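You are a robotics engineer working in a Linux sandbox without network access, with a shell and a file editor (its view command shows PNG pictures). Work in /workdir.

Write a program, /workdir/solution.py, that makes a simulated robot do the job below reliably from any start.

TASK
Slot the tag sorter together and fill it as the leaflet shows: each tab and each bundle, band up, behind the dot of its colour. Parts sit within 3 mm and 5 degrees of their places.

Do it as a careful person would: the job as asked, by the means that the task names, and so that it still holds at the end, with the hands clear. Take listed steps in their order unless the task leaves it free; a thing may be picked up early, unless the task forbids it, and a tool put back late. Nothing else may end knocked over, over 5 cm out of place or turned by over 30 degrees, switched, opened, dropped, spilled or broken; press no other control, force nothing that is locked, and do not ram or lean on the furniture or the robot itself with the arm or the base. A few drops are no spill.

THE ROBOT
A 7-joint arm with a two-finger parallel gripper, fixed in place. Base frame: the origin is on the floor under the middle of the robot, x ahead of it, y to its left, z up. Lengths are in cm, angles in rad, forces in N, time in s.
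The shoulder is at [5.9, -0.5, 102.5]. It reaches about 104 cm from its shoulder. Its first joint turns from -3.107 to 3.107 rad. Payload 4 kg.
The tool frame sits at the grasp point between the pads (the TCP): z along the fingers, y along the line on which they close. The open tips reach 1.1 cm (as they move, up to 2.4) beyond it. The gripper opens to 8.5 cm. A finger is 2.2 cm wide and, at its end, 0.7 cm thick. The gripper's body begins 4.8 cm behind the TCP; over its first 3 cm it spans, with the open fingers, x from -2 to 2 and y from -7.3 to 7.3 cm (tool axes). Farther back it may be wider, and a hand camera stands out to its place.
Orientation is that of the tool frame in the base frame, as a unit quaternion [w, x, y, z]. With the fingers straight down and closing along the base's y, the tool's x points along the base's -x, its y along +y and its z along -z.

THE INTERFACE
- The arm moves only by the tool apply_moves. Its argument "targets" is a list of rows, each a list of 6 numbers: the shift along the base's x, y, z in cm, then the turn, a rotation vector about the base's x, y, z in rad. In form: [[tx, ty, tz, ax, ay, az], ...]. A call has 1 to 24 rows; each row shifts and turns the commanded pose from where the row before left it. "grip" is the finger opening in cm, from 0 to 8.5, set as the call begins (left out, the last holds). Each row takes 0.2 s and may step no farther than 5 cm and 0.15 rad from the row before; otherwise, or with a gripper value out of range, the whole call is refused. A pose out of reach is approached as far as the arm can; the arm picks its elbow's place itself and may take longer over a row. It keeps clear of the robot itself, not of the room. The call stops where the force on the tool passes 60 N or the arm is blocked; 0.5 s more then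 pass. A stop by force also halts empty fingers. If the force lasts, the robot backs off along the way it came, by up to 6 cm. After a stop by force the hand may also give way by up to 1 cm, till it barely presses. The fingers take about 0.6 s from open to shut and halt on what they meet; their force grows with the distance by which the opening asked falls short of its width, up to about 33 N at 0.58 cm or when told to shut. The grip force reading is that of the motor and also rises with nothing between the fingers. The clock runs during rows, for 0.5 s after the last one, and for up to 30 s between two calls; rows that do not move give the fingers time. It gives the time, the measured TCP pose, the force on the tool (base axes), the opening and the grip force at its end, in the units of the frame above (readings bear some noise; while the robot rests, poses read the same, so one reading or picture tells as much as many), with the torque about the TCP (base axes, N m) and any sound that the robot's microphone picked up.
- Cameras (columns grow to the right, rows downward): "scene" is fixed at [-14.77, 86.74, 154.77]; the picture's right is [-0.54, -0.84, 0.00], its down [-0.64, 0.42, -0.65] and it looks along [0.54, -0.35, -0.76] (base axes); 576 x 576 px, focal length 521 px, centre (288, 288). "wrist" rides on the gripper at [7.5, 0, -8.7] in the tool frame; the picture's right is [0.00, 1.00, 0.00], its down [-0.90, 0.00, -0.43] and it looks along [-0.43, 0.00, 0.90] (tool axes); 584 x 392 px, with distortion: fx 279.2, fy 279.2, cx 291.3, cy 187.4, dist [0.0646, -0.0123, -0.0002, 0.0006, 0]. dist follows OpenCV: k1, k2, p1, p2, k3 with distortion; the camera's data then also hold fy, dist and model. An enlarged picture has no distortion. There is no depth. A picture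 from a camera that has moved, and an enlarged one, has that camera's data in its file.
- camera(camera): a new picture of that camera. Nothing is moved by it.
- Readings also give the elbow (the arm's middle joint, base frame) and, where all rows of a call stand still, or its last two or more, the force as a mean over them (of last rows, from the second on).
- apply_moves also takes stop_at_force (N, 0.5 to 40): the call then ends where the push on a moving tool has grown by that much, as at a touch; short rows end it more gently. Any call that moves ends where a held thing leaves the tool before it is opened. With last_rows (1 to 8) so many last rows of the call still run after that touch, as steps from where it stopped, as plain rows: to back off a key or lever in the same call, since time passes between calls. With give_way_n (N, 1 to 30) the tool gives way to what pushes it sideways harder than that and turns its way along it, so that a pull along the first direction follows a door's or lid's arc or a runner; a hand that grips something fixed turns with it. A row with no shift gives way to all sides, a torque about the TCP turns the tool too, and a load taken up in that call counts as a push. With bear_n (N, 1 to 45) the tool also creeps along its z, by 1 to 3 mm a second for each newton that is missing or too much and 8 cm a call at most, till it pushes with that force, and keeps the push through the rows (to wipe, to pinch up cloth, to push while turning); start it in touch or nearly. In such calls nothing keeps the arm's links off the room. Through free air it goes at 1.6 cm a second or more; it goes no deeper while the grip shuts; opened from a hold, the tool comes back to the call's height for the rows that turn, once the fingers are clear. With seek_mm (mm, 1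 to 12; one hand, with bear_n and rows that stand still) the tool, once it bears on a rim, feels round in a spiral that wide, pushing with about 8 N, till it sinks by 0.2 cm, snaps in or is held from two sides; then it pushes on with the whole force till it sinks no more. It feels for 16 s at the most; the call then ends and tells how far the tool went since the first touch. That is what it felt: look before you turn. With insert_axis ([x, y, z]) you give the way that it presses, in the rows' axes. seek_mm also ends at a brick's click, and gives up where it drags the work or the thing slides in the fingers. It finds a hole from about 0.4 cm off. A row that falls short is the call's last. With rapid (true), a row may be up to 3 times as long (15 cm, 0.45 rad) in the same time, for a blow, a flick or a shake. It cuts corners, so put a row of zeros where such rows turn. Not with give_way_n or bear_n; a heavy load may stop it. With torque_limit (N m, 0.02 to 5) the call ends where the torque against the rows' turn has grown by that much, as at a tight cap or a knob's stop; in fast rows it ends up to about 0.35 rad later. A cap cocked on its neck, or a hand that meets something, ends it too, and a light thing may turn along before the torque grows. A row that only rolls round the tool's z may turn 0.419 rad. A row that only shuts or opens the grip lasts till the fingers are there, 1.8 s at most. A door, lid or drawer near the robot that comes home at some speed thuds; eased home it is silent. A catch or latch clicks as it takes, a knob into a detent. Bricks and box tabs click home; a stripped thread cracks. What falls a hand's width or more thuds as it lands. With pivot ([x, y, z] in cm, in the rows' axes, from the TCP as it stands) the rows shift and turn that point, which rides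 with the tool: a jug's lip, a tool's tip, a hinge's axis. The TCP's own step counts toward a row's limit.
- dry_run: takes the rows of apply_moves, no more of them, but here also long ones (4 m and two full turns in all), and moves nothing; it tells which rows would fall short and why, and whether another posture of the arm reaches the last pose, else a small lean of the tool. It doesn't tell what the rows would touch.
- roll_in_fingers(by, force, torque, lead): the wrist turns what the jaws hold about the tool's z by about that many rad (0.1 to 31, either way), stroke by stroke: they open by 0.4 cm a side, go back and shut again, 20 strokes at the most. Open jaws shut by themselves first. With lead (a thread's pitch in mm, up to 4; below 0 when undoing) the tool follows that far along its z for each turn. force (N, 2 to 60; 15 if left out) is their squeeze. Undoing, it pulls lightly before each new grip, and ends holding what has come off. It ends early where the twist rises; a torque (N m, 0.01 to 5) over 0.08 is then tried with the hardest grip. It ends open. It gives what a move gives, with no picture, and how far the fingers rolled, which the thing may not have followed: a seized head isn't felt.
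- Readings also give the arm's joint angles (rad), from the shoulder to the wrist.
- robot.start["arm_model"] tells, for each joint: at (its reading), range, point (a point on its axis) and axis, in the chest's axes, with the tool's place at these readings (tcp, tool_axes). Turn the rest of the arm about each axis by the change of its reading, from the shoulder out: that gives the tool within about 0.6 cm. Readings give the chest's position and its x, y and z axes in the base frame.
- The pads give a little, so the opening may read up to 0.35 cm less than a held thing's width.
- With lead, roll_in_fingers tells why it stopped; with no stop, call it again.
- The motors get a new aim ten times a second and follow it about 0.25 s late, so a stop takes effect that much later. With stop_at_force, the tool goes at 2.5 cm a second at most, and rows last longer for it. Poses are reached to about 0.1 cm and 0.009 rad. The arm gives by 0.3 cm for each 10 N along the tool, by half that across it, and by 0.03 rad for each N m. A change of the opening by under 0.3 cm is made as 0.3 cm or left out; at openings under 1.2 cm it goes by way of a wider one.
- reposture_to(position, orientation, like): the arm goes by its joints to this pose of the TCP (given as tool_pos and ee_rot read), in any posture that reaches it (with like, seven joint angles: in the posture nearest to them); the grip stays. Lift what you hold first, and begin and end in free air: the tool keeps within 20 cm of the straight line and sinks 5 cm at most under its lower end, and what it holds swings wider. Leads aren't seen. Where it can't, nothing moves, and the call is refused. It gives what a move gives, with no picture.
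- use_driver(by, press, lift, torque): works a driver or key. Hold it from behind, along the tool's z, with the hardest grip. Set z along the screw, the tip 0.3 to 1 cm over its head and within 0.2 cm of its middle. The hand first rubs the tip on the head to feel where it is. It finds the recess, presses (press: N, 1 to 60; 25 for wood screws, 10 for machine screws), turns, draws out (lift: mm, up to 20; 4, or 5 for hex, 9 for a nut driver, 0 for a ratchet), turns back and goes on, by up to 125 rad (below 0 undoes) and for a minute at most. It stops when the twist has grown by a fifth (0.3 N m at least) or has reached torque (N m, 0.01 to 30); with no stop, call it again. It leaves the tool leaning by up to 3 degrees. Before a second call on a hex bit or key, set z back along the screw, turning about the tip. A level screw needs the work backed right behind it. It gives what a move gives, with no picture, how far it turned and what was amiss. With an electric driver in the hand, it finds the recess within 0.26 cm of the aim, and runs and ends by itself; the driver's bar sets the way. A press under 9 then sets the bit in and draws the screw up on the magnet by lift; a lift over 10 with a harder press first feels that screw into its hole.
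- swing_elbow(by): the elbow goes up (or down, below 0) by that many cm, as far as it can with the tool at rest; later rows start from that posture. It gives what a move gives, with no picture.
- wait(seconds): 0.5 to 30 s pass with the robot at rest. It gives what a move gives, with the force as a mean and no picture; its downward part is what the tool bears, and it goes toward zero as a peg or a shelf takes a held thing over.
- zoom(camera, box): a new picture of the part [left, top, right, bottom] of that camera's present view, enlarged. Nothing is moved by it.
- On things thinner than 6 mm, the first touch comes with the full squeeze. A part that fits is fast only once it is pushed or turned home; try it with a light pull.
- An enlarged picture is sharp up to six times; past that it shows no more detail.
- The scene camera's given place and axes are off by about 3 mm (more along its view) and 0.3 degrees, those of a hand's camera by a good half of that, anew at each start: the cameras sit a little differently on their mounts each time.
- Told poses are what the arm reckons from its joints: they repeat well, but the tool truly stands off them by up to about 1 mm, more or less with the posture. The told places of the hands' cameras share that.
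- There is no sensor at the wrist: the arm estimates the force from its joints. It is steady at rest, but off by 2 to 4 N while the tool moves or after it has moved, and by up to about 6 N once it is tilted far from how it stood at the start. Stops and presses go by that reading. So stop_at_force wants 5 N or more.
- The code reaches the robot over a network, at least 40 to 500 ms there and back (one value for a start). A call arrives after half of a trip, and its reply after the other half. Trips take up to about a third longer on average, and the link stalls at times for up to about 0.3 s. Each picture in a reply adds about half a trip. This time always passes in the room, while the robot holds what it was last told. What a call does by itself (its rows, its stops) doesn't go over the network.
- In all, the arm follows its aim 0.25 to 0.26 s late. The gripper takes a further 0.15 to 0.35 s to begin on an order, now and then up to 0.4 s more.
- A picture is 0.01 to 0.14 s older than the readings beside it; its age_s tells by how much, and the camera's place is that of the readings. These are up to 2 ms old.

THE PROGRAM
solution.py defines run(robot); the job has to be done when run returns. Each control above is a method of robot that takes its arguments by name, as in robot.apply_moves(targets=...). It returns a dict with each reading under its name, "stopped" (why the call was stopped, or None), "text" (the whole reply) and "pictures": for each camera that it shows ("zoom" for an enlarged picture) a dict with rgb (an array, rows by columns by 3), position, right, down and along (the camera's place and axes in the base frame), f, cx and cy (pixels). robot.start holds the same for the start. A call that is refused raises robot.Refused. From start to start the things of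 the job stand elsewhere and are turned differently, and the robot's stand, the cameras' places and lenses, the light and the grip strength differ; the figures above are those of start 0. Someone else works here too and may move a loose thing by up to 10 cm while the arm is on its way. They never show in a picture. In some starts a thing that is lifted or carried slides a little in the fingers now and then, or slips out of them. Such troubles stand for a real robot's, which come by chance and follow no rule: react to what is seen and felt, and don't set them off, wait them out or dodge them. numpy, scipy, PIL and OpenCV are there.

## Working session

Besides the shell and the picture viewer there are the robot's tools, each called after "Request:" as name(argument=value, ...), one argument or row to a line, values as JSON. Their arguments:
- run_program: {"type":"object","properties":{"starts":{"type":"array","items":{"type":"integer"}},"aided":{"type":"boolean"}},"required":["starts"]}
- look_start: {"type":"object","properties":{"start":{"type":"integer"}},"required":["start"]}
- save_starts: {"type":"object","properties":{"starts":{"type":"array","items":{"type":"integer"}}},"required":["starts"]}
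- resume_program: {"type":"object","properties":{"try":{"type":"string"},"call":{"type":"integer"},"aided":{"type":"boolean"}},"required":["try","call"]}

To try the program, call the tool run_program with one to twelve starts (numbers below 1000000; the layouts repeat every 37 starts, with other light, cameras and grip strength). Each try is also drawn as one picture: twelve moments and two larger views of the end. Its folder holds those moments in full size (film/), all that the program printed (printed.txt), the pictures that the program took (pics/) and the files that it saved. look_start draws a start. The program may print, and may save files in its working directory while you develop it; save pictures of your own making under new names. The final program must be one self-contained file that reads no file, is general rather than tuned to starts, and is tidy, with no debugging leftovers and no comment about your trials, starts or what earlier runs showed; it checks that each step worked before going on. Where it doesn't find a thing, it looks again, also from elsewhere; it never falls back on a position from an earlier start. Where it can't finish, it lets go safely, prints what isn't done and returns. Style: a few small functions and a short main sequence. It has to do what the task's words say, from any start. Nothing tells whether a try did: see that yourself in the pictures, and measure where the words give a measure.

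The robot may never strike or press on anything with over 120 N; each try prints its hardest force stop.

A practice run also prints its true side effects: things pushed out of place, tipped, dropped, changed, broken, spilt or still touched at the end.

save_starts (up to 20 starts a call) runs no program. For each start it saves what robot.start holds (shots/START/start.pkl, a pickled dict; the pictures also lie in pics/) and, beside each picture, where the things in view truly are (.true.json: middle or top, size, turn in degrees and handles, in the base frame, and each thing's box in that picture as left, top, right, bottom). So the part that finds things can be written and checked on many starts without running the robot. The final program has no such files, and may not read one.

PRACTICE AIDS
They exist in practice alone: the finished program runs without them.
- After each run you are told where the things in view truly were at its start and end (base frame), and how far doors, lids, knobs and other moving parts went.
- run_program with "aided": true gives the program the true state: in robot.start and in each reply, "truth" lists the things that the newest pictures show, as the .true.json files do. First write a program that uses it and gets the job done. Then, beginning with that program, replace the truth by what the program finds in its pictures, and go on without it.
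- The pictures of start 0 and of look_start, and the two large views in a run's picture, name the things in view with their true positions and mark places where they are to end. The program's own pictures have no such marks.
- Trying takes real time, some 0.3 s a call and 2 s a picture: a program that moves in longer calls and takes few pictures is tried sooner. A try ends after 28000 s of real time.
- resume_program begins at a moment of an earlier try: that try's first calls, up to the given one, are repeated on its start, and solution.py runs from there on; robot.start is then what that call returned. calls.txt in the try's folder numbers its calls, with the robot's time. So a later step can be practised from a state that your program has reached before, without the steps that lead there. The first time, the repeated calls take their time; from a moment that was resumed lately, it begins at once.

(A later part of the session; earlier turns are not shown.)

```bash
cd /workdir; ls; cat build.sh; wc -l p*.py dev_tail.py solution.py; cat p1_geom.py
```

```text
build.sh
dev.py
dev_tail.py
explore.py
lib0.py
lib1.py
lib2.py
lib3.py
p1_geom.py
p2_vision.py
p3_arm.py
p4_job.py
pics
runs
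shots
show.py
solution.py
start0
tmp
tools.py
#!/bin/sh
cd /workdir
cat p1_geom.py p2_vision.py p3_arm.py p4_job.py > solution.py
[ "$1" = dev ] && cat dev_tail.py >> solution.py
python3 -c "import ast;ast.parse(open('solution.py').read())" && wc -l solution.py
   197 p1_geom.py
   292 p2_vision.py
   121 p3_arm.py
   387 p4_job.py
    69 dev_tail.py
  1066 solution.py
  2132 total
"""Slots the tag sorter together and fills it: walls, dividers, tabs, bundles.

Poses are 4x4 matrices, lengths cm. A part's frame sits in the middle of its
top face, x along its length, y through its thickness, z up. The sorter's frame
sits in the middle of the base's top face, with the dots on its -y side.
"""
import itertools
from dataclasses import dataclass
from functools import cached_property

import cv2
import numpy as np
from scipy.optimize import least_squares
from scipy.spatial.transform import Rotation

UP = np.array([0.0, 0.0, 1.0])
COLOURS = ("blue", "yellow", "red", "green", "purple")
# Log chroma (red against green, red and green against blue) of what is in view.
CHROMA = {"blue": (-0.45, -0.66), "yellow": (0.16, 0.98), "red": (0.8, 0.48),
          "green": (-0.62, 0.12), "purple": (0.28, -0.42), "wood": (0.2, 0.42),
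          "pale": (0.08, 0.29), "grey": (-0.05, 0.06), "cloth": (-0.28, -0.2)}
NEUTRAL = (0.0, 0.08)   # the median chroma of a wide view
FAINT = 0.12        # contrast of a faint edge
PITCH = 6.6         # from pocket to pocket
GROOVE = 1.9        # from the base's middle line to a groove
DOTS = np.array([[PITCH * k, -3.6, 0.0] for k in range(-2, 3)])
BASE_HEIGHT = 1.8
TIP = 2.4           # from the TCP to the shut fingertips
WRIST = 30.95       # from the TCP back to the wrist
REACH = 73.2        # from the shoulder to the wrist of the stretched arm
EASY_REACH = 72.0


class Trouble(Exception):
    """A step did not work out."""


# ---------------------------------------------------------------- geometry

def pose(shift=(0, 0, 0), turn=(0, 0, 0)):
    return frame(shift, Rotation.from_rotvec(np.array(turn, float)).as_matrix())


def frame(origin, axes):
    matrix = np.eye(4)
    matrix[:3, :3], matrix[:3, 3] = axes, origin
    return matrix


def inverse(matrix):
    return frame(-matrix[:3, :3].T @ matrix[:3, 3], matrix[:3, :3].T)


def apply(matrix, points):
    return np.asarray(points, float) @ matrix[:3, :3].T + matrix[:3, 3]


def unit(vector):
    return vector / np.linalg.norm(vector, axis=-1, keepdims=True)


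def turn_of(matrix):
    return Rotation.from_matrix(matrix[:3, :3]).as_rotvec()


def offset(start, end):
    """The three shifts and three turns that lead from one pose to another, in its own axes."""
    between = inverse(start) @ end
    return np.r_[between[:3, 3], turn_of(between)]


def yaw_of(matrix):
    return np.arctan2(matrix[1, 0], matrix[0, 0])


def wrap(angle):
    return (angle + np.pi) % (2 * np.pi) - np.pi


def raised(matrix, height):
    return pose(height * UP) @ matrix


def turned_about(matrix, point, turn):
    return pose(point, turn) @ pose(-np.asarray(point)) @ matrix


HERE = np.eye(4)
DOWNWARD = pose(turn=(np.pi, 0, 0))
MOUNT = frame((7.5, 0, -8.7), [[0, -0.9028, -0.43], [1, 0, 0], [0, -0.43, 0.9028]])
CLEAR_RAY = unit(np.array([0, -0.26, 1]))   # of the hand camera: well clear of the fingers


class Shape:
    """A flat part: an outline in x and z, drawn out along y, with its edges as sample points."""

    def __init__(self, length, thickness, height, notches=(), marks=()):
        self.length, self.thickness, self.height = length, thickness, height
        self.notches = np.array(notches)
        x, y = length / 2, thickness / 2
        outline = [(x, 0), (x, -height), (-x, -height), (-x, 0)]
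        for n in notches:
            outline += [(n - 0.43, 0), (n - 0.23, -0.2), (n - 0.23, -2.2),
                        (n + 0.23, -2.2), (n + 0.23, -0.2), (n + 0.43, 0)]
        edges = [((a, -y, b), (a, y, b)) for a, b in outline]
        for (a, b), (c, d) in zip(outline, outline[1:] + outline[:1]):
            edges += [((a, side, b), (c, side, d)) for side in (-y, y)]
        points, tangents = [], []
        for start, end in np.array(edges + list(marks), float):
            size = np.linalg.norm(end - start)
            count = int(2.5 + size / 0.4)
            points += [start + (end - start) * (k + 1) / (count + 1) for k in range(count)]
            tangents += [(end - start) / size] * count
        self.points, self.tangents = np.array(points), np.array(tangents)
        self.foot = np.array([0, 0, -height])
        self.corners = np.array(list(itertools.product((-x, x), (-y, y), (-height, 0))))

    def hides(self, at, points, eye, skin=0.02):
        """Which of the points does this shape, standing at `at`, hide from the eye?"""
        start = apply(inverse(at), points)
        ray = apply(inverse(at), eye) - start + 1e-9
        ends = (np.stack([self.corners[0] + skin, self.corners[-1] - skin])[:, None] - start) / ray
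        enter, leave = np.maximum(ends.min(0).max(1), 0), ends.max(0).min(1)
        hidden = enter < leave
        if len(self.notches):
            steps = enter + (leave - enter) * np.linspace(0, 1, 9)[:, None]
            x, _, z = (start + steps[..., None] * ray).T
            off = np.abs(x[..., None] - self.notches).min(-1) - skin
            in_notch = (z > -2.2 - skin) & (off < 0.23 + np.maximum(z + 0.2, 0))
            hidden &= ~in_notch.all(1)
        return hidden

    def distance(self, at, points):
        """How near the points come to this shape, standing at `at`."""
        local = apply(inverse(at), points)
        return np.linalg.norm(local - np.clip(local, *self.corners[[0, -1]]), axis=1).min()


def ring(centre, radius, sides=12):
    angles = np.linspace(0, 2 * np.pi, sides + 1)
    points = centre + radius * np.c_[np.cos(angles), np.sin(angles), 0 * angles]
    return list(zip(points[:-1], points[1:]))


def band(length, thickness, z):
    corners = np.array([(1, 1), (1, -1), (-1, -1), (-1, 1), (1, 1)]) * (length / 2, thickness / 2)
    points = np.c_[corners, np.full(5, z)]
    return list(zip(points[:-1], points[1:]))


BASE = Shape(39, 9.6, BASE_HEIGHT, marks=[edge for dot in DOTS for edge in ring(dot, 0.69)])
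# One finger, in blocks: shape, gap to the pad's face, distance back from the tip.
FINGER = ((Shape(2.2, 0.75, 3.8), 0.0, 0.0), (Shape(2.4, 1.7, 6), 0.1, 1.1),
          (Shape(3.6, 6, 4), 0.5, 3.6))


@dataclass(frozen=True)
class Kind:
    name: str
    shape: Shape
    depth: float        # how far down it the fingertips go
    opening: float      # of the fingers, round it
    entry: float        # how far it goes into its seat
    nudges: tuple       # shifts in its x and y to try when it jams


WALL = Kind("wall", Shape(36, 0.4, 5, notches=PITCH * np.arange(-2.5, 3)), 2.2, 2.0, 0.8,
            ((0, 0.1), (0, -0.1), (0.15, 0), (-0.15, 0)))
DIVIDER = Kind("divider", Shape(7, 0.4, 5.6), 1.9, 2.0, 4.2,
               ((0.12, 0), (-0.12, 0), (0.24, 0.1), (-0.24, -0.1), (0, 0.2), (0, -0.2)))
TAB = Kind("tab", Shape(3, 0.84, 3.2, marks=[((x, -0.22, -1.8), (x, 0.22, -1.8))
                                             for x in (-1.5, 1.5)]), 1.25, 2.2, 1.4,
           ((0, 0.1), (0, -0.1), (0, 0.2), (0, -0.2)))
BUNDLE = Kind("bundle", Shape(5.5, 2, 9, marks=band(5.5, 2, -1.5)), 2.2, 3.4, 6.0,
              ((0.25, 0), (-0.25, 0), (0, 0.3), (0, -0.3)))


@dataclass(eq=False)
class Part:
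    kind: Kind
    place: np.ndarray       # where it belongs, in the sorter's frame
    colour: str = ""
    at: np.ndarray = None   # where it was last seen
    seated: bool = False

    def __str__(self):
        return f"{self.colour} {self.kind.name}".strip()


def leaflet(order):
    """The parts and their places, step by step, for dots in this order of colours."""
    pockets = list(zip(DOTS[:, 0], order))
    return [[Part(WALL, pose((0, y, 4.2))) for y in (-GROOVE, GROOVE)],
            [Part(DIVIDER, pose((x, 0, 5.6), np.pi / 2 * UP)) for x in WALL.shape.notches],
            [Part(TAB, pose((x, -GROOVE, 6.0)), colour) for x, colour in pockets],
            [Part(BUNDLE, pose((x, 0, 9.0)), colour) for x, colour in pockets]]
```

```bash
cd /workdir; cat p2_vision.py
```

```text
# ------------------------------------------------------------------ seeing

def camera_pose(picture):
    axes = np.array([picture[key] for key in ("right", "down", "along")], float).T
    return frame(picture["position"], Rotation.from_matrix(axes).as_matrix())


def fingers_at(tool, opening):
    return [(shape, tool @ pose((0, side * (opening / 2 + gap + shape.thickness / 2), TIP - back)))
            for shape, gap, back in FINGER for side in (-1, 1)]


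class View:
    """An undistorted picture with its camera's pose and the fingers that stand in it."""

    def __init__(self, picture, camera, fingers=(), cast=None):
        self.rgb = np.asarray(picture["rgb"], np.float32)
        self.camera = camera
        self.focal, self.centre = picture["f"], np.array([picture["cx"], picture["cy"]]) - 0.5
        self.size = np.array(self.rgb.shape[1::-1])
        self.fingers = list(fingers)
        logs = np.log(cv2.GaussianBlur(self.rgb, (0, 0), 0.7) + 8)
        red, green, blue = logs.transpose(2, 0, 1)
        self.light = logs.mean(2)
        chroma = np.dstack([red - green, (red + green) / 2 - blue])
        self.cast = np.median(chroma, axis=(0, 1)) - NEUTRAL if cast is None else cast
        self.chroma = chroma - np.float32(self.cast)
        self.smooth = np.sqrt(cv2.GaussianBlur(self.rgb, (0, 0), 1.0) + 8)

    def pixels(self, local):
        return self.centre + self.focal * local[..., :2] / np.maximum(local[..., 2:], 0.1)

    def project(self, points):
        return self.pixels(apply(inverse(self.camera), points))

    def rays(self, pixels):
        flat = (np.atleast_2d(pixels) - self.centre) / self.focal
        return np.c_[flat, np.ones(len(flat))] @ self.camera[:3, :3].T

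    def shows(self, points, blockers=(), margin=5):
        pixels = self.project(points)
        seen = ((pixels > margin) & (pixels < self.size - 1 - margin)).all(1)
        for shape, at in blockers:
            seen &= ~shape.hides(at, points, self.camera[:3, 3])
        for shape, at in self.fingers:
            seen &= ~shape.hides(at, points, self.camera[:3, 3], skin=-0.03)
        return seen

    @cached_property
    def free(self):
        """1 where the picture is clear of the fingers and of its own border, else 0."""
        free = np.zeros(self.light.shape, np.float32)
        free[1:-1, 1:-1] = 1
        for shape, at in self.fingers:
            hull = cv2.convexHull(np.int32(self.project(apply(at, shape.corners))))
            cv2.fillConvexPoly(free, hull, 0)
        return free

    @cached_property
    def edge_maps(self):
        """For 16 directions, how clear an edge (0 to 1) lies across each at each pixel."""
        across, down = (cv2.Sobel(self.smooth, -1, *d, scale=1 / 8) for d in ((1, 0), (0, 1)))
        xx, yy, xy = (across ** 2).sum(2), (down ** 2).sum(2), (across * down).sum(2)
        maps = []
        for angle in np.arange(16, dtype=np.float32) * np.float32(np.pi / 8):
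            lead = (xx - yy) / 2 * np.cos(angle) + xy * np.sin(angle)
            edge = np.maximum(np.sqrt(np.abs((xx + yy) / 2 + lead))
                              - np.sqrt(np.abs((xx + yy) / 2 - lead)), 0)
            ridge = np.maximum(edge - cv2.GaussianBlur(edge, (0, 0), 4) / 2, 0)
            maps.append(ridge / (ridge + FAINT))
        return np.array(maps, np.float16)

    @cached_property
    def masks(self):
        """For each name in CHROMA, the pixels that are nearest to it."""
        nearest = np.argmin([((self.chroma - np.float32(c)) ** 2).sum(2)
                             for c in CHROMA.values()], axis=0)
        lit = self.smooth.max(2) ** 2 > 55
        return {name: lit & (nearest == k) for k, name in enumerate(CHROMA)}


def sample(image, pixels):
    pixels = np.asarray(pixels, np.float32)
    pixels = pixels[None] if pixels.ndim == 2 else pixels
    return cv2.remap(image, pixels, None, cv2.INTER_LINEAR, borderMode=cv2.BORDER_REPLICATE)


def find_dots(view):
    """Coloured spots with wood round them, as (colour, pixel)."""
    wood, dots = view.masks["wood"] | view.masks["pale"], []
    for colour in COLOURS:
        count, labels, stats, middles = cv2.connectedComponentsWithStats(
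            view.masks[colour].astype(np.uint8))
        for k in range(1, count):
            left, top, width, height, area = stats[k]
            if area < 4 or min(left, top, *(view.size - [left + width, top + height])) < 5:
                continue
            box = np.s_[top - 5:top + height + 5, left - 5:left + width + 5]
            blob = (labels[box] == k).astype(np.uint8)
            near, far = (cv2.dilate(blob, np.ones((n, n))) > 0 for n in (5, 9))
            if wood[box][far & ~near].mean() > 0.35:
                dots.append((colour, middles[k]))
    return dots


def find_row(view):
    """The sorter's pose and the order of its colours, from five evenly spaced dots."""
    dots = find_dots(view)
    if len(dots) < len(DOTS):
        return None
    rays = view.rays([pixel for _, pixel in dots])
    flat = rays / np.maximum(-rays[:, 2:], 0.05)
    for first, last in itertools.permutations(range(len(dots)), 2):
        step = (flat[last] - flat[first]) / 4
        gaps = np.linalg.norm(flat[first] + np.arange(5)[:, None, None] * step - flat, axis=2)
        order = [dots[k][0] for k in gaps.argmin(1)]
        if len(set(order)) < 5 or gaps.min(1).max() > 0.08 * np.linalg.norm(step):
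            continue
        middle = view.camera[:3, 3] + PITCH / np.linalg.norm(step) * flat[gaps.argmin(1)].mean(0)
        at = pose(middle, np.arctan2(step[1], step[0]) * UP) @ pose(-DOTS[2])
        wood = np.float32(view.masks["wood"] | view.masks["pale"])
        behind, before = (sample(wood, view.project(apply(at, DOTS + [0, side, 0]))).mean()
                          for side in (3.6, -3.0))
        if behind > max(before, 0.5):
            return at, order
    return None


def dot_sightings(views, at, order, slack):
    """The dots seen within `slack` cm of where they are expected, as (view, dot, pixel)."""
    found = []
    for view in views:
        for colour, pixel in find_dots(view):
            dot = DOTS[order.index(colour)]
            towards = apply(at, dot) - view.camera[:3, 3]
            rim = apply(at, [start for start, _ in ring(dot, 0.9)])
            if (np.linalg.norm(np.cross(towards, unit(view.rays(pixel)[0]))) < slack
                    and view.shows(rim).all()):
                found.append((view, dot, pixel))
    return found


def calibrate(views, at, order):
    """How the hand camera sits on its mount, and the sorter's pose, from the dots."""
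    sightings = dot_sightings(views, at, order, 1.5)
    if len(sightings) < 2 * len(views):
        raise Trouble("too few dots were seen to measure the base")

    def unpack(x):
        return pose(x[:3], x[3:6]), at @ pose(x[6:9], x[9] * UP)

    def errors(x):
        fix, base = unpack(x)
        misses = []
        for view, dot, pixel in sightings:
            local = apply(inverse(view.camera @ fix) @ base, dot)
            misses += list((view.pixels(local) - pixel) * local[2] / view.focal / 0.03)
        return np.r_[misses, x[:3] / 0.2, x[3:6] / 0.004]

    return unpack(least_squares(errors, np.zeros(10), loss="soft_l1", x_scale="jac").x)


class Outline:
    """The edge points of some shapes, fixed in one frame, as far as one view shows them."""

    def __init__(self, view, pieces, at, blockers, floor):
        self.view = view
        points = np.vstack([apply(place, shape.points) for shape, place in pieces])
        tangents = np.vstack([shape.tangents @ place[:3, :3].T for shape, place in pieces])
        world = apply(at, points)
        seen = view.shows(world, [*blockers, *((shape, at @ place) for shape, place in pieces)])
        seen &= world[:, 2] > floor
        along = view.project(apply(at, points + 0.01 * tangents)) - view.project(world)
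        self.points, self.normals = points[seen], unit(along[seen] + 1e-9) @ [[0, 1], [-1, 0]]

    def motion(self, at):
        """The points in the camera's frame, and how they go with six small moves of `at`."""
        local = inverse(self.view.camera) @ at
        moves = [np.broadcast_to(axis, self.points.shape) for axis in np.eye(3)]
        moves += [np.cross(axis, self.points) for axis in np.eye(3)]
        return apply(local, self.points), np.array(moves) @ local[:3, :3].T

    def rates(self, at):
        """Pixels, and the pixels that each point goes across its edge for each of the moves."""
        points, moves = self.motion(at)
        pixels = self.view.pixels(points)
        shifts = (self.view.pixels(points + 1e-4 * moves) - pixels) / 1e-4
        return pixels, (shifts * self.normals).sum(2).T

    def scores(self, at, trials, weights):
        """For each trial move, how much of the outline lies on edges of its direction."""
        maps = self.view.edge_maps
        bins = np.round(np.arctan2(*self.normals.T[::-1]) * len(maps) / np.pi).astype(int) % len(maps)
        points, moves = self.motion(at)
        totals = []
        for some in np.array_split(trials, len(trials) // 500 + 1):
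            pixels = self.view.pixels(points + np.tensordot(some, moves, 1))
            x, y = np.clip(pixels + 0.5, 0, self.view.size - 1).astype(int).transpose(2, 0, 1)
            totals.append(maps[bins, y, x] @ weights)
        return np.concatenate(totals)

    def misses(self, pixels, width):
        """How far across each point the strongest near edge lies, and its strength (0 to 1)."""
        steps = np.arange(-width - 1, width + 1.01, 0.25)
        line = sample(self.view.smooth, pixels[:, None] + steps[:, None] * self.normals[:, None])
        edge = np.linalg.norm(line[:, 6:] - line[:, :-6], axis=2) / 1.5
        peaks = (edge[:, 1:-1] >= edge[:, 2:]) & (edge[:, 1:-1] > edge[:, :-2])
        strength = peaks * edge[:, 1:-1] / (edge[:, 1:-1] + FAINT)
        steps = steps[4:-4]
        best = (strength * (1 - 0.3 * (steps / width) ** 2)).argmax(1)
        return steps[best], strength[np.arange(len(best)), best]


def say_of(rates, span):
    """Weights that give each free move the same say, however few points show it."""
    scaled = rates * span
    say = np.sum(scaled @ np.linalg.inv(scaled.T @ scaled + 50 * np.eye(6)) * scaled, axis=1)
    return say / max(say.sum(), 1e-9)


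def search(outlines, at, span, spread):
    """The pose within `span` of `at` that lays the outlines best on edges."""
    rates = [outline.rates(at)[1] for outline in outlines]
    weights = np.split(say_of(np.vstack(rates), span), np.cumsum([len(r) for r in rates])[:-1])
    counts = span * np.percentile(np.abs(np.vstack(rates)), 97, axis=0) / 1.5
    while np.prod(2 * np.ceil(counts) + 1) > 30000:
        counts /= 1.1
    trials = np.array(list(itertools.product(
        *(np.linspace(-s, s, 2 * int(np.ceil(n)) + 1) for s, n in zip(span, counts)))))
    scores = sum(outline.scores(at, trials, w) for outline, w in zip(outlines, weights))
    best = trials[(scores - 0.01 * ((trials / spread) ** 2).sum(1)).argmax()]
    return at @ pose(best[:3], best[3:])


def fit(pieces, start, views, span, spread, blockers=(), floor=0):
    """Lays the edges of `pieces`, fixed in a frame near `start`, on the edges in the views.

    `span` is how far to search and `spread` how far off `start` is expected to
    be, as three shifts and three turns in its frame. Returns the frame's pose
    and the share of the outline that lies on edges.
    """
    def outlines(at):
        found = [Outline(view, pieces, at, blockers, floor) for view in views]
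        return [outline for outline in found if len(outline.points) > 10]

    span, spread, seen = np.array(span, float), np.array(spread, float), outlines(start)
    at = search(seen, start, span, spread) if seen else start
    seen = outlines(at)
    if not seen:
        return start, 0.0
    for width in (4, 3, 2, 2, 2):
        pixels, rates = zip(*(outline.rates(at) for outline in seen))
        miss, strength = np.hstack([o.misses(p, width) for o, p in zip(seen, pixels)])
        rates, moved, step = np.vstack(rates), offset(start, at), np.zeros(6)
        for _ in range(4):
            weights = strength ** 2 / (1 + ((miss - rates @ step) / (0.4 * width)) ** 2) ** 2 / 2
            step = np.linalg.solve(rates.T * weights @ rates + np.diag(spread ** -2),
                                   rates.T * weights @ miss - moved / spread ** 2)
        at = at @ pose(step[:3], step[3:])
    return at, say_of(rates, span) @ ((strength > 0.4) & (np.abs(miss) < 1.6))


def patches(views, names, centre, level, shape):
    """Poses of patches like the top of `shape`, on the plane `level` over `centre`.

    The views vote on where they see the colours `names` on that plane: what
    stands higher or lower shifts from view to view and drops out.
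    """
    cell = 0.125
    x, y = np.meshgrid(np.arange(-52, 52, cell), np.arange(-28, 28, cell))
    grid = apply(centre, np.dstack([x, y, np.full_like(x, level - 0.2)]))
    votes, voters = np.zeros((2, *x.shape))
    for view in views:
        pixels = view.project(grid)
        seen = sample(view.free, pixels) > 0.99
        mask = cv2.dilate(np.float32(sum(view.masks[name] for name in names)), np.ones((3, 3)))
        votes += seen * sample(mask, pixels)
        voters += seen
    widest = shape.thickness + 2.2
    disc = cv2.getStructuringElement(cv2.MORPH_ELLIPSE, (int(widest / cell) | 1,) * 2)
    for share in (0.95, 0.8, 0.6):
        agreed = np.uint8((voters >= 2) & (votes >= share * voters))
        agreed = cv2.morphologyEx(agreed, cv2.MORPH_CLOSE, np.ones((4, 4)))
        agreed = cv2.morphologyEx(agreed, cv2.MORPH_TOPHAT, disc)
        for contour in cv2.findContours(agreed, cv2.RETR_EXTERNAL, cv2.CHAIN_APPROX_SIMPLE)[0]:
            middle, size, angle = cv2.minAreaRect(contour)
            if abs(max(size) * cell - shape.length) < 1 + shape.length / 8 and min(size) * cell < widest:
                yaw = np.radians(angle + 90 * (size[1] > size[0]))
                middle = np.array(middle) * cell + (x[0, 0], y[0, 0])
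                yield centre @ pose((*middle, level), yaw * UP)
```

```bash
cd /workdir; cat p3_arm.py dev_tail.py
```

```text
# ----------------------------------------------------------------- the arm

class Arm:
    """Moves the tool to poses and takes pictures with the hand camera."""

    def __init__(self, robot):
        self.robot, self.reading = robot, robot.start
        self.aim = self.tool        # the commanded pose, which the rows start from
        self.shoulder = np.add(robot.start["chest position"], robot.start["arm_model"]["point"][1])
        self.lens = robot.start["pictures"]["wrist"]
        self.mount, self.cast = MOUNT, None
        self.load, self.hold = None, None   # the held shape and its pose in the tool's frame

    @property
    def tool(self):
        axes = Rotation.from_quat(np.roll(self.reading["ee_rot"], -1)).as_matrix()
        return frame(self.reading["tool_pos"], axes)

    @property
    def lowest(self):
        """The held part's foot, or else the fingertips, in the tool's frame."""
        return apply(self.hold, self.load.foot) if self.load else TIP * UP

    def azimuth(self, point):
        return np.arctan2(*(point - self.shoulder)[1::-1])

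    def stretch(self, tool):
        return np.linalg.norm(apply(tool, -WRIST * UP) - self.shoulder)

    def leaned(self, tool, limit=EASY_REACH, about=None):
        """The pose, leaned towards the robot as far as it takes to reach it."""
        about = apply(tool, self.lowest) if about is None else about
        axis = unit(np.cross(about - self.shoulder, UP))
        for _ in range(240):
            if self.stretch(tool) <= limit:
                return tool
            tool = turned_about(tool, about, 0.004 * axis)
        raise Trouble("out of reach")

    def path_to(self, goal, step):
        """Poses from the aim to `goal` that take the lowest point along a straight line."""
        start, end = apply(self.aim, self.lowest), apply(goal, self.lowest)
        turn = turn_of(goal @ inverse(self.aim))
        count = int(max(np.linalg.norm(end - start) / step, np.linalg.norm(turn) / 0.12)) + 1
        return [self.aim] + [
            self.leaned(pose(share * (end - start)) @ turned_about(self.aim, start, share * turn), REACH)
            for share in np.arange(1, count + 1) / count]

    def run_rows(self, path, **options):
        """Sends the path. Tells whether the tool went all the way."""
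        rows = [[*(b - a)[:3, 3], *turn_of(b @ inverse(a))] for a, b in zip(path, path[1:])]
        for first in range(0, len(rows), 24):
            self.reading = self.robot.apply_moves(
                targets=np.array(rows[first:first + 24]).tolist(), **options)
            if self.reading["stopped"] or "out of reach" in self.reading["text"]:
                self.aim = self.tool
                return False
        error = offset(path[-1], self.tool)
        drifted = np.linalg.norm(error[:3]) > 0.25 or np.linalg.norm(error[3:]) > 0.015
        self.aim = self.tool if drifted else path[-1] @ pose(error[:3] / 4, error[3:] / 4)
        return True

    def check_hold(self):
        if self.load and self.reading["grip_width"] < self.load.thickness - 0.25:
            self.load = None
            raise Trouble("it slipped out of the fingers")

    def move(self, goal, step=3.3, **options):
        """Goes to `goal` through free air."""
        for _ in range(3):
            arrived = self.run_rows(self.path_to(goal, step), **options)
            self.check_hold()
            if arrived:
                return
            if self.reading["stopped"] and "left the tool" not in self.reading["stopped"]:
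                raise Trouble(f"the arm was stopped: {self.reading['stopped']}")
        raise Trouble("the arm does not get there")

    def feel(self, goal, force, step=0.45):
        """Goes slowly towards `goal`. Tells whether it touched something on the way."""
        arrived = self.run_rows(self.path_to(goal, step), stop_at_force=force)
        self.check_hold()
        return not arrived

    def trim(self, goal):
        """Takes out what the last move to `goal` has missed it by."""
        for _ in range(2):
            error = offset(self.tool, goal)
            if np.abs(error[:2]).max() < 0.06 and np.abs(error[3:]).max() < 0.005:
                return
            self.aim = self.tool
            self.move(goal)

    def grip(self, opening):
        self.reading = self.robot.apply_moves(targets=[[0.0] * 6], grip=opening)

    def look(self, points=None):
        """A view of the hand camera, enlarged round `points` if there are any."""
        size = np.array(self.lens["rgb"].shape[1::-1], float)
        middle, half = size / 2, size / 2
        if points is not None:
            local = apply(inverse(self.tool @ self.mount), points)
            pixels = (self.lens["cx"], self.lens["cy"]) + self.lens["f"] * local[:, :2] / local[:, 2:]
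            low, high = np.clip([pixels.min(0) - 30, pixels.max(0) + 30], 0, size)
            half = half * max(1 / 3, *((high - low) / size))
            middle = np.clip((low + high) / 2, half, size - half)
        self.reading = self.robot.zoom(camera="wrist", box=np.r_[middle - half, middle + half].tolist())
        fingers = fingers_at(self.tool, self.reading["grip_width"])
        return View(self.reading["pictures"]["zoom"], self.tool @ self.mount, fingers, self.cast)

    def viewpoint(self, target, yaw, distance, tilt=(0, 0, 0), floor=0):
        """A tool pose that shows `target`, turned by `tilt` from upright, and stays over `floor`."""
        upright = pose(turn=yaw * UP) @ DOWNWARD
        for back in np.arange(distance, distance + 30):
            tool = pose(target - apply(upright @ self.mount, back * CLEAR_RAY)) @ upright
            tool = self.leaned(turned_about(tool, target, tilt), about=target)
            if apply(tool, self.lowest)[2] >= floor:
                break
        return tool



# ======================= DEV LOGGING (not in the final program)
import pickle, functools, traceback, time as _t
np.set_printoptions(precision=2, suppress=True, linewidth=200)
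_LOG = open('log.txt', 'w'); _D = []; _J = [None]; _stack = []
def _log(*a):
    print('%6.1f' % _J[0].arm.reading['time_s'] if _J[0] else '', ' ' * len(_stack), *a, file=_LOG, flush=True)
def _d6(a, b):
    o = offset(a, b); return np.r_[o[:3], np.degrees(o[3:])]
def _wrap(cls, name, after=None, before=False):
    f = getattr(cls, name)
    @functools.wraps(f)
    def g(self, *a, **k):
        if before: _log(name.upper(), *[x for x in a if isinstance(x, Part)])
        _stack.append(name)
        try: r = f(self, *a, **k)
        finally: _stack.pop()
        if after: after(self, r, *a, **k)
        return r
    setattr(cls, name, g)
_init = Job.__init__
def _i(self, robot): _init(self, robot); _J[0] = self
Job.__init__ = _i
_zoom = [None]
def _look(self, v, *a):
    r = self.reading; p = dict(r['pictures']['zoom']); p['rgb'] = cv2.imencode('.png', np.asarray(p['rgb']))[1]; j = _J[0]
    _D.append(dict(tag='/'.join(_stack), pic=p, tool=self.tool, mount=self.mount, cast=v.cast, width=r['grip_width'], truth=r.get('truth'), t=r['time_s'],
                   hold=self.hold if self.load else None, sorter=j.sorter, parts=[(str(q), q.at, q.seated) for q in j.parts]))
_wrap(Arm, 'look', _look)
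_fit = fit
def fit(pieces, start, views, span, spread, *a, **k):
    at, q = _fit(pieces, start, views, span, spread, *a, **k)
    if 'candidates' not in _stack: _log('fit', _stack[-1], 'pic', len(_D) - 1, _d6(start, at), 'q %.2f' % q)
    return at, q
def _rows(self, ok, path, **o):
    r = self.reading
    if not ok or np.abs(offset(path[-1], self.tool)[:3]).max() > .2:
        t = [l for l in r['text'].split('\n') if 'reach' in l]
        _log('rows', _stack[-2:], str(r['stopped'])[:40], t[0][:90] if t else '', 'left', _d6(self.tool, path[-1])[:3], 'F', r['force'], 'w', r['grip_width'])
_wrap(Arm, 'run_rows', _rows)
_wrap(Arm, 'trim', lambda s, r, goal: _log('trim', _d6(goal, s.tool)))
def _truth(self):
    T = self.reading.get('truth')
    if not T or not self.load: return ''
    at = self.tool @ self.hold; c = apply(at, self.load.foot / 2)
    x = min((x for x in T if 'centre' in x), key=lambda x: np.linalg.norm(x['centre'] - c))
    return ('truth', x['name'], (x['centre'] - c) @ at[:3, :3], x.get('tilt'))
def _push(self, ok, seat): _log('push', ok, _d6(seat, self.arm.tool @ self.arm.hold), *_truth(self.arm))
_wrap(Job, 'push_home', _push)
_wrap(Job, 'see_hold', lambda s, r, *a: _log('hold', *_truth(s.arm)) if _truth(s.arm) else None)
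_wrap(Job, 'take', lambda s, r, p: _log('took', 'w', s.arm.reading['grip_width'], 'pitch %.0f' % np.degrees(np.arcsin(s.arm.hold[0, 2])), 'roll %.1f' % np.degrees(np.arcsin(s.arm.tool[2, 1])), *_truth(s.arm)))
_wrap(Job, 'prepare', lambda s, r: _log('mount', _d6(MOUNT, s.arm.mount), 'sorter', s.sorter[:3, 3], '%.2f' % np.degrees(yaw_of(s.sorter)), s.order, 'cast', s.arm.cast))
_wrap(Job, 'find_parts', lambda s, r, v: _log('found', *['%s(%.1f,%.1f,%.1f)' % (str(p)[:3], *offset(s.sorter, p.at)[:3]) if p.at is not None else 'NO ' + str(p) for p in s.parts if not p.seated]))
_wrap(Job, 'confirm', lambda s, r, p, v: None if p.seated else _log('NOT SEATED', p, None if p.at is None else _d6(s.goal(p), p.at)))
for _n in ('install', 'regain', 'put_back', 'inspect_all', 'survey_views', 'find_sorter'): _wrap(Job, _n, before=True)
for _n in ('measure', 'track', 'candidates', 'carry', 'line_up', 'let_go', 'inspect'): _wrap(Job, _n)
for _n in ('move', 'feel'): _wrap(Arm, _n)
_print = print
def print(*a, **k):
    _print(*a, **k)
    if 'file' not in k: _log('PRINT', *a)
_run = run
def run(robot):
    t = _t.process_time()
    try: _run(robot)
    except Exception: _log(traceback.format_exc()); raise
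    finally:
        _log('cpu %.0f s, %d pictures' % (_t.process_time() - t, len(_D))); pickle.dump(_D, open('data.pkl', 'wb'))
```

```bash
cd /workdir; cat p4_job.py
```

```text
# ----------------------------------------------------------------- the job

class Job:
    """What is known of the sorter and its parts, and the steps that put them together."""

    def __init__(self, robot):
        self.robot, self.arm = robot, Arm(robot)
        self.sorter, self.order, self.steps = None, None, []

    @property
    def parts(self):
        return [part for step in self.steps for part in step]

    @property
    def overhead(self):
        """A height that is clear of all parts, wherever they stand."""
        return self.sorter[2, 3] + BUNDLE.shape.height + 1.5

    @property
    def ahead(self):
        return self.arm.azimuth(self.sorter[:3, 3])

    def facing(self, at):
        """The pose of a part, or that turned half round, as the wrist can best take it."""
        behind = abs(wrap(yaw_of(at) - self.ahead - np.pi / 6)) > np.pi / 2
        return at @ pose(turn=np.pi * behind * UP)

    def goal(self, part):
        return self.facing(self.sorter @ part.place)

    def solids(self, but=()):
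        """The base and the parts with a known place, as (shape, pose)."""
        return [(BASE, self.sorter)] + [
            (part.kind.shape, self.goal(part) if part.seated else part.at) for part in self.parts
            if part not in but and (part.seated or part.at is not None)]

    def rise(self, height):
        """Lifts the lowest point of the hand, or of what it holds, straight up to `height`."""
        missing = height - apply(self.arm.aim, self.arm.lowest)[2]
        if missing > 0.3:
            self.arm.move(self.arm.leaned(raised(self.arm.aim, missing)))

    def view(self, target, yaw, distance, tilt=(0, 0, 0), points=None):
        floor = self.overhead + (6 if self.arm.load else 0)
        self.rise(floor)
        self.arm.move(self.arm.viewpoint(target, yaw, distance, tilt, floor))
        return self.arm.look(points)

    # -- finding the sorter

    def lookouts(self):
        """Wide views from the hand: first where the base is thought to be, then all round."""
        arm = self.arm
        picture = self.robot.camera(camera="scene")["pictures"]["scene"]
        hint = find_row(View(picture, camera_pose(picture)))
        level = apply(arm.tool, arm.lowest)[2]
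        for at in (hint and hint[0], self.sorter):
            if at is not None:
                target = apply(at, DOTS[2])
                arm.move(arm.viewpoint(target, arm.azimuth(target), 34, 0.25 * at[:3, 0], level - 5))
                yield arm.look()
        first = arm.azimuth(arm.tool[:3, 3])
        for azimuth in first + 0.6 * np.array([0, -1, -2, -3, -2, -1, 0, 1, 2, 3]):
            if abs(azimuth) < 2.4:
                post = pose((*arm.shoulder[:2], level + 6), azimuth * UP)
                arm.move(post @ pose((45, 0, 0), (0, -0.5, 0)) @ DOWNWARD)
                yield arm.look()

    def find_sorter(self):
        """Finds the base by its dots; returns the view that showed it."""
        for view in self.lookouts():
            found = find_row(view)
            if found:
                at, self.order = found
                if self.sorter is not None:     # it still lies at the same height
                    eye = view.camera[:3, 3]
                    at[:3, 3] = eye + (at[:3, 3] - eye) * (self.sorter[2, 3] - eye[2]) / (at[2, 3] - eye[2])
                self.sorter = at
                return view
        raise Trouble("the base is not to be found")

    def prepare(self):
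        """Finds the sorter, measures the hand camera against its dots and looks for the parts."""
        arm = self.arm
        twist = arm.reading["joint angles"][6]
        for _ in range(2):
            arm.move(turned_about(arm.aim, arm.aim[:3, 3], -twist / 2 * UP), grip=TAB.opening)
        views = [self.find_sorter()]
        wood = views[0].project(apply(self.sorter, DOTS * (1, 0, 0)))
        arm.cast = views[0].cast + np.median(sample(views[0].chroma, wood)[0], 0) - CHROMA["wood"]
        self.steps = leaflet(self.order)
        middle, along = apply(self.sorter, DOTS[2]), self.sorter[:3, 0]
        for turn, distance, tilt in ((-1, 34, 0), (-1, 22, 0.3), (0, 22, -0.15), (1, 22, 0.3), (1, 34, 0)):
            views.append(self.view(middle, self.ahead + turn * np.pi / 2, distance, tilt * along,
                                   apply(self.sorter, DOTS)))
        wide = self.survey_views()
        fix, self.sorter = calibrate(views + wide, self.sorter, self.order)
        arm.mount = arm.mount @ fix
        for view in wide:
            view.camera = view.camera @ fix
        self.find_parts(wide)

    def track(self, views, held=()):
        """Measures the sorter anew. Tells whether it is still about where it was."""
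        walls = [part for part in self.steps[0] if part.seated]
        pieces = [(BASE, HERE)] + [(WALL.shape, part.place) for part in walls]
        at, quality = fit(pieces, self.sorter, views, (0.5, 0.5, 0, 0, 0, 0.012),
                          (0.3, 0.3, 0.001, 1e-4, 1e-4, 0.006), [*self.solids(walls)[1:], *held])
        if quality > 0.6:
            self.sorter = at
        return quality > 0.6

    def regain(self):
        """Finds the sorter again after it has been moved."""
        self.rise(self.overhead + 10)
        self.track([self.find_sorter()])
        if not self.track([self.view(self.sorter[:3, 3], self.ahead, 24, 0.4 * self.sorter[:3, 0])]):
            raise Trouble("the sorter does not look as it should")

    # -- finding the parts

    def survey_views(self, shift=0):
        places = [(x, -5) for x in (-35, -12, 12, 35)] + [(x, 7) for x in (30, 10, -10, -30)]
        return [self.view(apply(self.sorter, (x, y + np.sign(y) * shift, 0)), self.ahead, 32 + shift,
                          -y / 32 * self.sorter[:3, 0]) for x, y in places]

    def find_parts(self, views):
        """Gives each loose part the place where the views show it standing, if they do."""
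        for part in self.parts:
            part.at = None
        for kind in (BUNDLE, WALL, DIVIDER, TAB):
            loose = [part for part in self.parts if part.kind is kind and not part.seated]
            for colour in dict.fromkeys(part.colour for part in loose):
                wanted = [part for part in loose if part.colour == colour]
                found = self.candidates(views, kind, colour)[:len(wanted)]
                found.sort(key=lambda at: np.linalg.norm(at[:3, 3] - self.arm.shoulder))
                for part, at in zip(wanted, found):
                    part.at = self.facing(at)

    def candidates(self, views, kind, colour):
        """Poses where something like this part stands, the likeliest first."""
        shape, solids, found = kind.shape, self.solids(), []
        rail = 0.25 * (kind is TAB)     # a tab stands on the mat or sits on a rail
        names = [colour] if colour else ["wood", "pale", *COLOURS]
        for guess in patches(views, names, self.sorter, shape.height - BASE_HEIGHT + rail, shape):
            if all(other.distance(at, [apply(guess, shape.foot / 2)]) > 0.6 for other, at in solids):
                at, quality = fit([(shape, HERE)], guess, views, (0.9, 0.7, rail, 0, 0, 0.6 / shape.length),
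                                  (1, 1, 0.02 + rail, 0.005, 0.005, 0.3), solids, self.sorter[2, 3] - 0.5)
                if quality > 0.76:
                    found.append((quality, at))
                    solids.append((shape, at))
        return [at for _, at in sorted(found, key=lambda item: -item[0])]

    def measure(self, part, guess, rise=0.3):
        """The part's pose from two close views, or None if it is not near `guess`."""
        shape, top = part.kind.shape, guess[:3, 3]
        towards = guess[:3, 0] * np.sign(np.cross(guess[:3, 0], UP) @ (self.arm.shoulder - top))
        upright = self.arm.viewpoint(top, yaw_of(guess), 18, floor=self.overhead)
        lean = max(upright[:3, 2] @ np.cross(UP, towards), 0)
        points = apply(guess, np.clip(shape.corners, -9, 9))
        views = [self.view(top, yaw_of(guess), 18, tilt * towards, points) for tilt in (lean + 0.35, 0)]
        rest = self.solids([part]), self.sorter[2, 3] - 0.5
        at, _ = fit([(shape, HERE)], guess, views, (0.7, 0.6, rise, 0, 0, 0.4 / shape.length),
                    (1, 1, 1, 0.02, 0.01, 0.3), *rest)
        at, quality = fit([(shape, HERE)], at, views, (0.08, 0.08, 0.08, 0.1, 0.3 / shape.length, 0),
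                          (0.2, 0.2, 0.2, 0.06, 0.02, 0.05), *rest)
        return at if quality > 0.68 and self.has_colour(part, at, views[-1]) else None

    def has_colour(self, part, at, view):
        top = apply(at, np.outer(np.linspace(-1, 1, 9), (1.2, 0, 0)))
        names = [part.colour] if part.colour else ["wood", "pale"]
        mask = np.float32(sum(view.masks[name] for name in names))
        return sample(mask, view.project(top)).mean() > 0.3

    def locate(self, part):
        """Measures the part where it was last seen; failing that, looks for it everywhere."""
        for shift in (None, 0, 5):
            if shift is not None:
                self.find_parts(self.survey_views(shift))
            if part.at is not None:
                part.at = self.measure(part, part.at)
            if part.at is not None:
                return
        raise Trouble("it is not to be found standing anywhere")

    # -- moving a part

    def plan_grasp(self, part):
        """The pose to tip the part to, and its pose in the tool's frame, so that all is in reach."""
        kind, plans = part.kind, []
        foot = apply(part.at, kind.shape.foot + 0.6 * UP)
        lean = np.arcsin(part.at[2, 1])
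        entry = raised(self.goal(part), kind.entry + 0.6)
        for roll, pitch in itertools.product(np.arange(-6, 6.5, 0.5), range(-28, 29, 2)):
            tipped = turned_about(part.at, foot, (np.radians(roll) - lean) * part.at[:3, 0])
            grasp = pose(-kind.depth * UP, (0, np.radians(pitch), 0)) @ DOWNWARD @ pose(-TIP * UP)
            stretch = max(self.arm.stretch(at @ grasp) for at in (tipped @ pose(2 * UP), entry))
            cost = (3 * abs(roll) + 0.15 * abs(pitch) + 4 * max(stretch - EASY_REACH, 0)
                    + 100 * max(stretch - REACH + 0.1, 0))
            plans.append((cost, tipped, inverse(grasp)))
        return min(plans, key=lambda plan: plan[0])[1:]

    def finger_room(self, part):
        """How near the open fingers would come to other things when they take the part."""
        tool = part.at @ pose(-part.kind.depth * UP) @ DOWNWARD @ pose(-TIP * UP)
        points = np.vstack([apply(at, shape.points)
                            for shape, at in fingers_at(tool, part.kind.opening)[:4]])
        return min(shape.distance(at, points) for shape, at in self.solids([part]))

    def take(self, part):
        arm, kind = self.arm, part.kind
        tipped, hold = self.plan_grasp(part)
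        tool = tipped @ inverse(hold)
        arm.move(arm.leaned(raised(tool, self.overhead - tipped[2, 3] + kind.depth)), grip=kind.opening)
        arm.move(tipped @ pose((kind.depth + 1) * UP) @ inverse(hold))
        if arm.feel(tool, 10) and arm.tool[2, 3] > tool[2, 3] + 0.3:
            raise Trouble("the fingers met something on their way round it")
        arm.grip(0)
        if abs(arm.reading["grip_width"] - kind.shape.thickness) > 0.25:
            raise Trouble("the fingers did not close on its faces")
        x, _, z, _, pitch, _ = offset(arm.tool @ hold, tipped)
        arm.load, arm.hold = kind.shape, hold @ pose((x, 0, z), (0, pitch, 0))
        arm.move(tipped @ pose(2 * UP) @ inverse(hold), step=0.6)

    def carry(self, part, goal):
        """Takes the held part to above `goal`, higher than all that stands along the way."""
        arm, shape = self.arm, part.kind.shape
        way = np.linspace(apply(arm.tool, arm.lowest), goal[:3, 3], 30)
        height = 2 + max(at[2, 3] for other, at in self.solids([part])
                         if other.distance(at, way * (1, 1, 0) + at[2, 3] * UP) < shape.length / 2 + 3)
        self.rise(height)
        above = raised(goal, height + shape.height - goal[2, 3])
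        arm.move(arm.leaned(above @ inverse(arm.hold)))

    def see_hold(self, view, loose):
        """Measures how the part sits in the fingers, as it may have slid down."""
        arm = self.arm
        at, quality = fit([(arm.load, HERE)], arm.tool @ arm.hold @ pose(-0.5 * UP), [view],
                          (0.25, 0.1, 1.0, 0, 0.03 * loose, 0),
                          (0.08, 0.1, 1.0, 0.004, 0.004 + 0.02 * loose, 0.006))
        if quality > 0.6:
            arm.hold = inverse(arm.tool) @ at

    def line_up(self, part, nudge, loose):
        """Brings the held part to just over its seat and looks at both; returns the seat."""
        arm = self.arm
        for _ in range(3):
            arm.feel(raised(self.goal(part), part.kind.entry + 1.6) @ inverse(arm.hold), 8)
            view = arm.look()
            self.see_hold(view, loose)
            if self.track([view], [(arm.load, arm.tool @ arm.hold)]):
                seat = self.goal(part) @ pose((*nudge, 0))
                over = raised(seat, part.kind.entry + 0.5 + 0.5 * loose) @ inverse(arm.hold)
                arm.feel(over, 8)
                arm.trim(arm.leaned(over, REACH))
                return seat
            self.regain()
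            self.carry(part, self.goal(part))
        raise Trouble("its seat does not look as it should")

    def push_home(self, seat):
        """Lowers the held part into `seat`. Tells whether it went all the way."""
        arm = self.arm
        for force in (12, 22):
            arm.feel(raised(seat, -0.8) @ inverse(arm.hold), force, step=0.35)
            if (arm.tool @ arm.hold)[2, 3] < seat[2, 3] + 0.25:
                return True
        return False

    def let_go(self, part):
        arm = self.arm
        if arm.load:
            part.at, arm.load = arm.tool @ arm.hold, None
        arm.grip(part.kind.opening)
        arm.move(raised(arm.aim, part.kind.depth + 0.8), step=1.2)

    def insert(self, part):
        """Seats the held part, shifting it a little after each jam."""
        for attempt, nudge in enumerate([(0, 0), (0, 0), *part.kind.nudges]):
            if self.push_home(self.line_up(part, nudge, attempt > 0)):
                return
        raise Trouble("it jams in its seat")

    def put_back(self, part, source):
        """Stands the held part where it was taken from."""
        self.carry(part, source)
        self.arm.feel(raised(source, -0.5) @ inverse(self.arm.hold), 10)

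    # -- checking

    def sits(self, part, at):
        error = offset(self.goal(part), at)
        return np.linalg.norm(error[:3]) < 0.28 and np.linalg.norm(error[3:]) < 0.06

    def confirm(self, part, views):
        """Sees whether the part is in its place, with a closer look if the views leave a doubt."""
        goal = self.goal(part)
        at, quality = fit([(part.kind.shape, HERE)], goal, views, (0.3, 0.3, 0, 0, 0, 0),
                          (0.3, 0.3, 0.02, 0.01, 0.005, 0.03), self.solids([part]))
        if quality < 0.7 or np.linalg.norm(offset(goal, at)[:3]) > 0.18:
            at = self.measure(part, goal)
            if at is None:
                at = self.measure(part, raised(goal, part.kind.entry / 2), part.kind.entry / 2 + 0.3)
        part.at, part.seated = at, at is not None and self.sits(part, at)

    def inspect(self, part):
        yaw, tilt = yaw_of(self.goal(part)), 0.4 * self.sorter[:3, 0]
        views = [self.view(self.goal(part)[:3, 3] - 2 * UP, yaw, 20, tilt)]
        if not self.track(views, [(part.kind.shape, self.goal(part))]):
            self.regain()
        self.confirm(part, views)

    def inspect_all(self):
        views = [self.view(apply(self.sorter, (x, 0, 4)), self.ahead, 26, tilt * self.sorter[:3, 0])
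                 for x, tilt in ((-11, 0.45), (0, 0.45), (11, 0.45), (11, 0), (0, 0), (-11, 0))]
        if not self.track(views):
            self.regain()
        for part in self.parts:
            self.confirm(part, views)

    # -- the steps

    def install(self, part):
        """One try at taking the part to its place."""
        source = None
        try:
            self.locate(part)
            if self.sits(part, part.at):
                part.seated = True
                return
            source = part.at
            self.take(part)
            part.at = None
            self.carry(part, self.goal(part))
            self.insert(part)
            self.let_go(part)
            self.inspect(part)
        except Trouble as trouble:
            print(f"{part}: {trouble}")
            if self.arm.load:
                self.put_back(part, source)
            part.at = source
            self.let_go(part)

    def do_step(self, step):
        """Seats all parts of one step of the leaflet: free ones first, and near ones first."""
        tries = dict.fromkeys(step, 0)

        def turn(part):
            if part.at is None:
                return tries[part], 1, 0
            distance = np.linalg.norm(part.at[:3, 3] - self.arm.shoulder)
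            return tries[part] // 2, -min(self.finger_room(part), 0.3), distance

        while not all(part.seated for part in step):
            part = min((part for part in step if not part.seated), key=turn)
            tries[part] += 1
            if tries[part] > 5:
                raise Trouble(f"gave up on the {part}")
            self.install(part)

    def withdraw(self):
        """Leaves the hand empty, above the work and back from it."""
        if self.arm.load:
            self.arm.feel(raised(self.arm.aim, -20), 8)
            self.arm.load = None
            self.arm.grip(BUNDLE.opening)
        if self.sorter is not None:
            self.rise(self.overhead + 8)


def run(robot):
    job = Job(robot)
    try:
        job.prepare()
        for _ in range(3):
            for step in job.steps:
                job.do_step(step)
            job.inspect_all()
            if all(part.seated for part in job.parts):
                break
    except (Trouble, robot.Refused) as trouble:
        print(f"Stopped: {trouble}")
    job.withdraw()
    missing = [str(part) for part in job.parts if not part.seated] if job.parts else ["anything"]
    print(f"Not in place: {', '.join(missing)}" if missing else "The sorter is built and filled.")
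```

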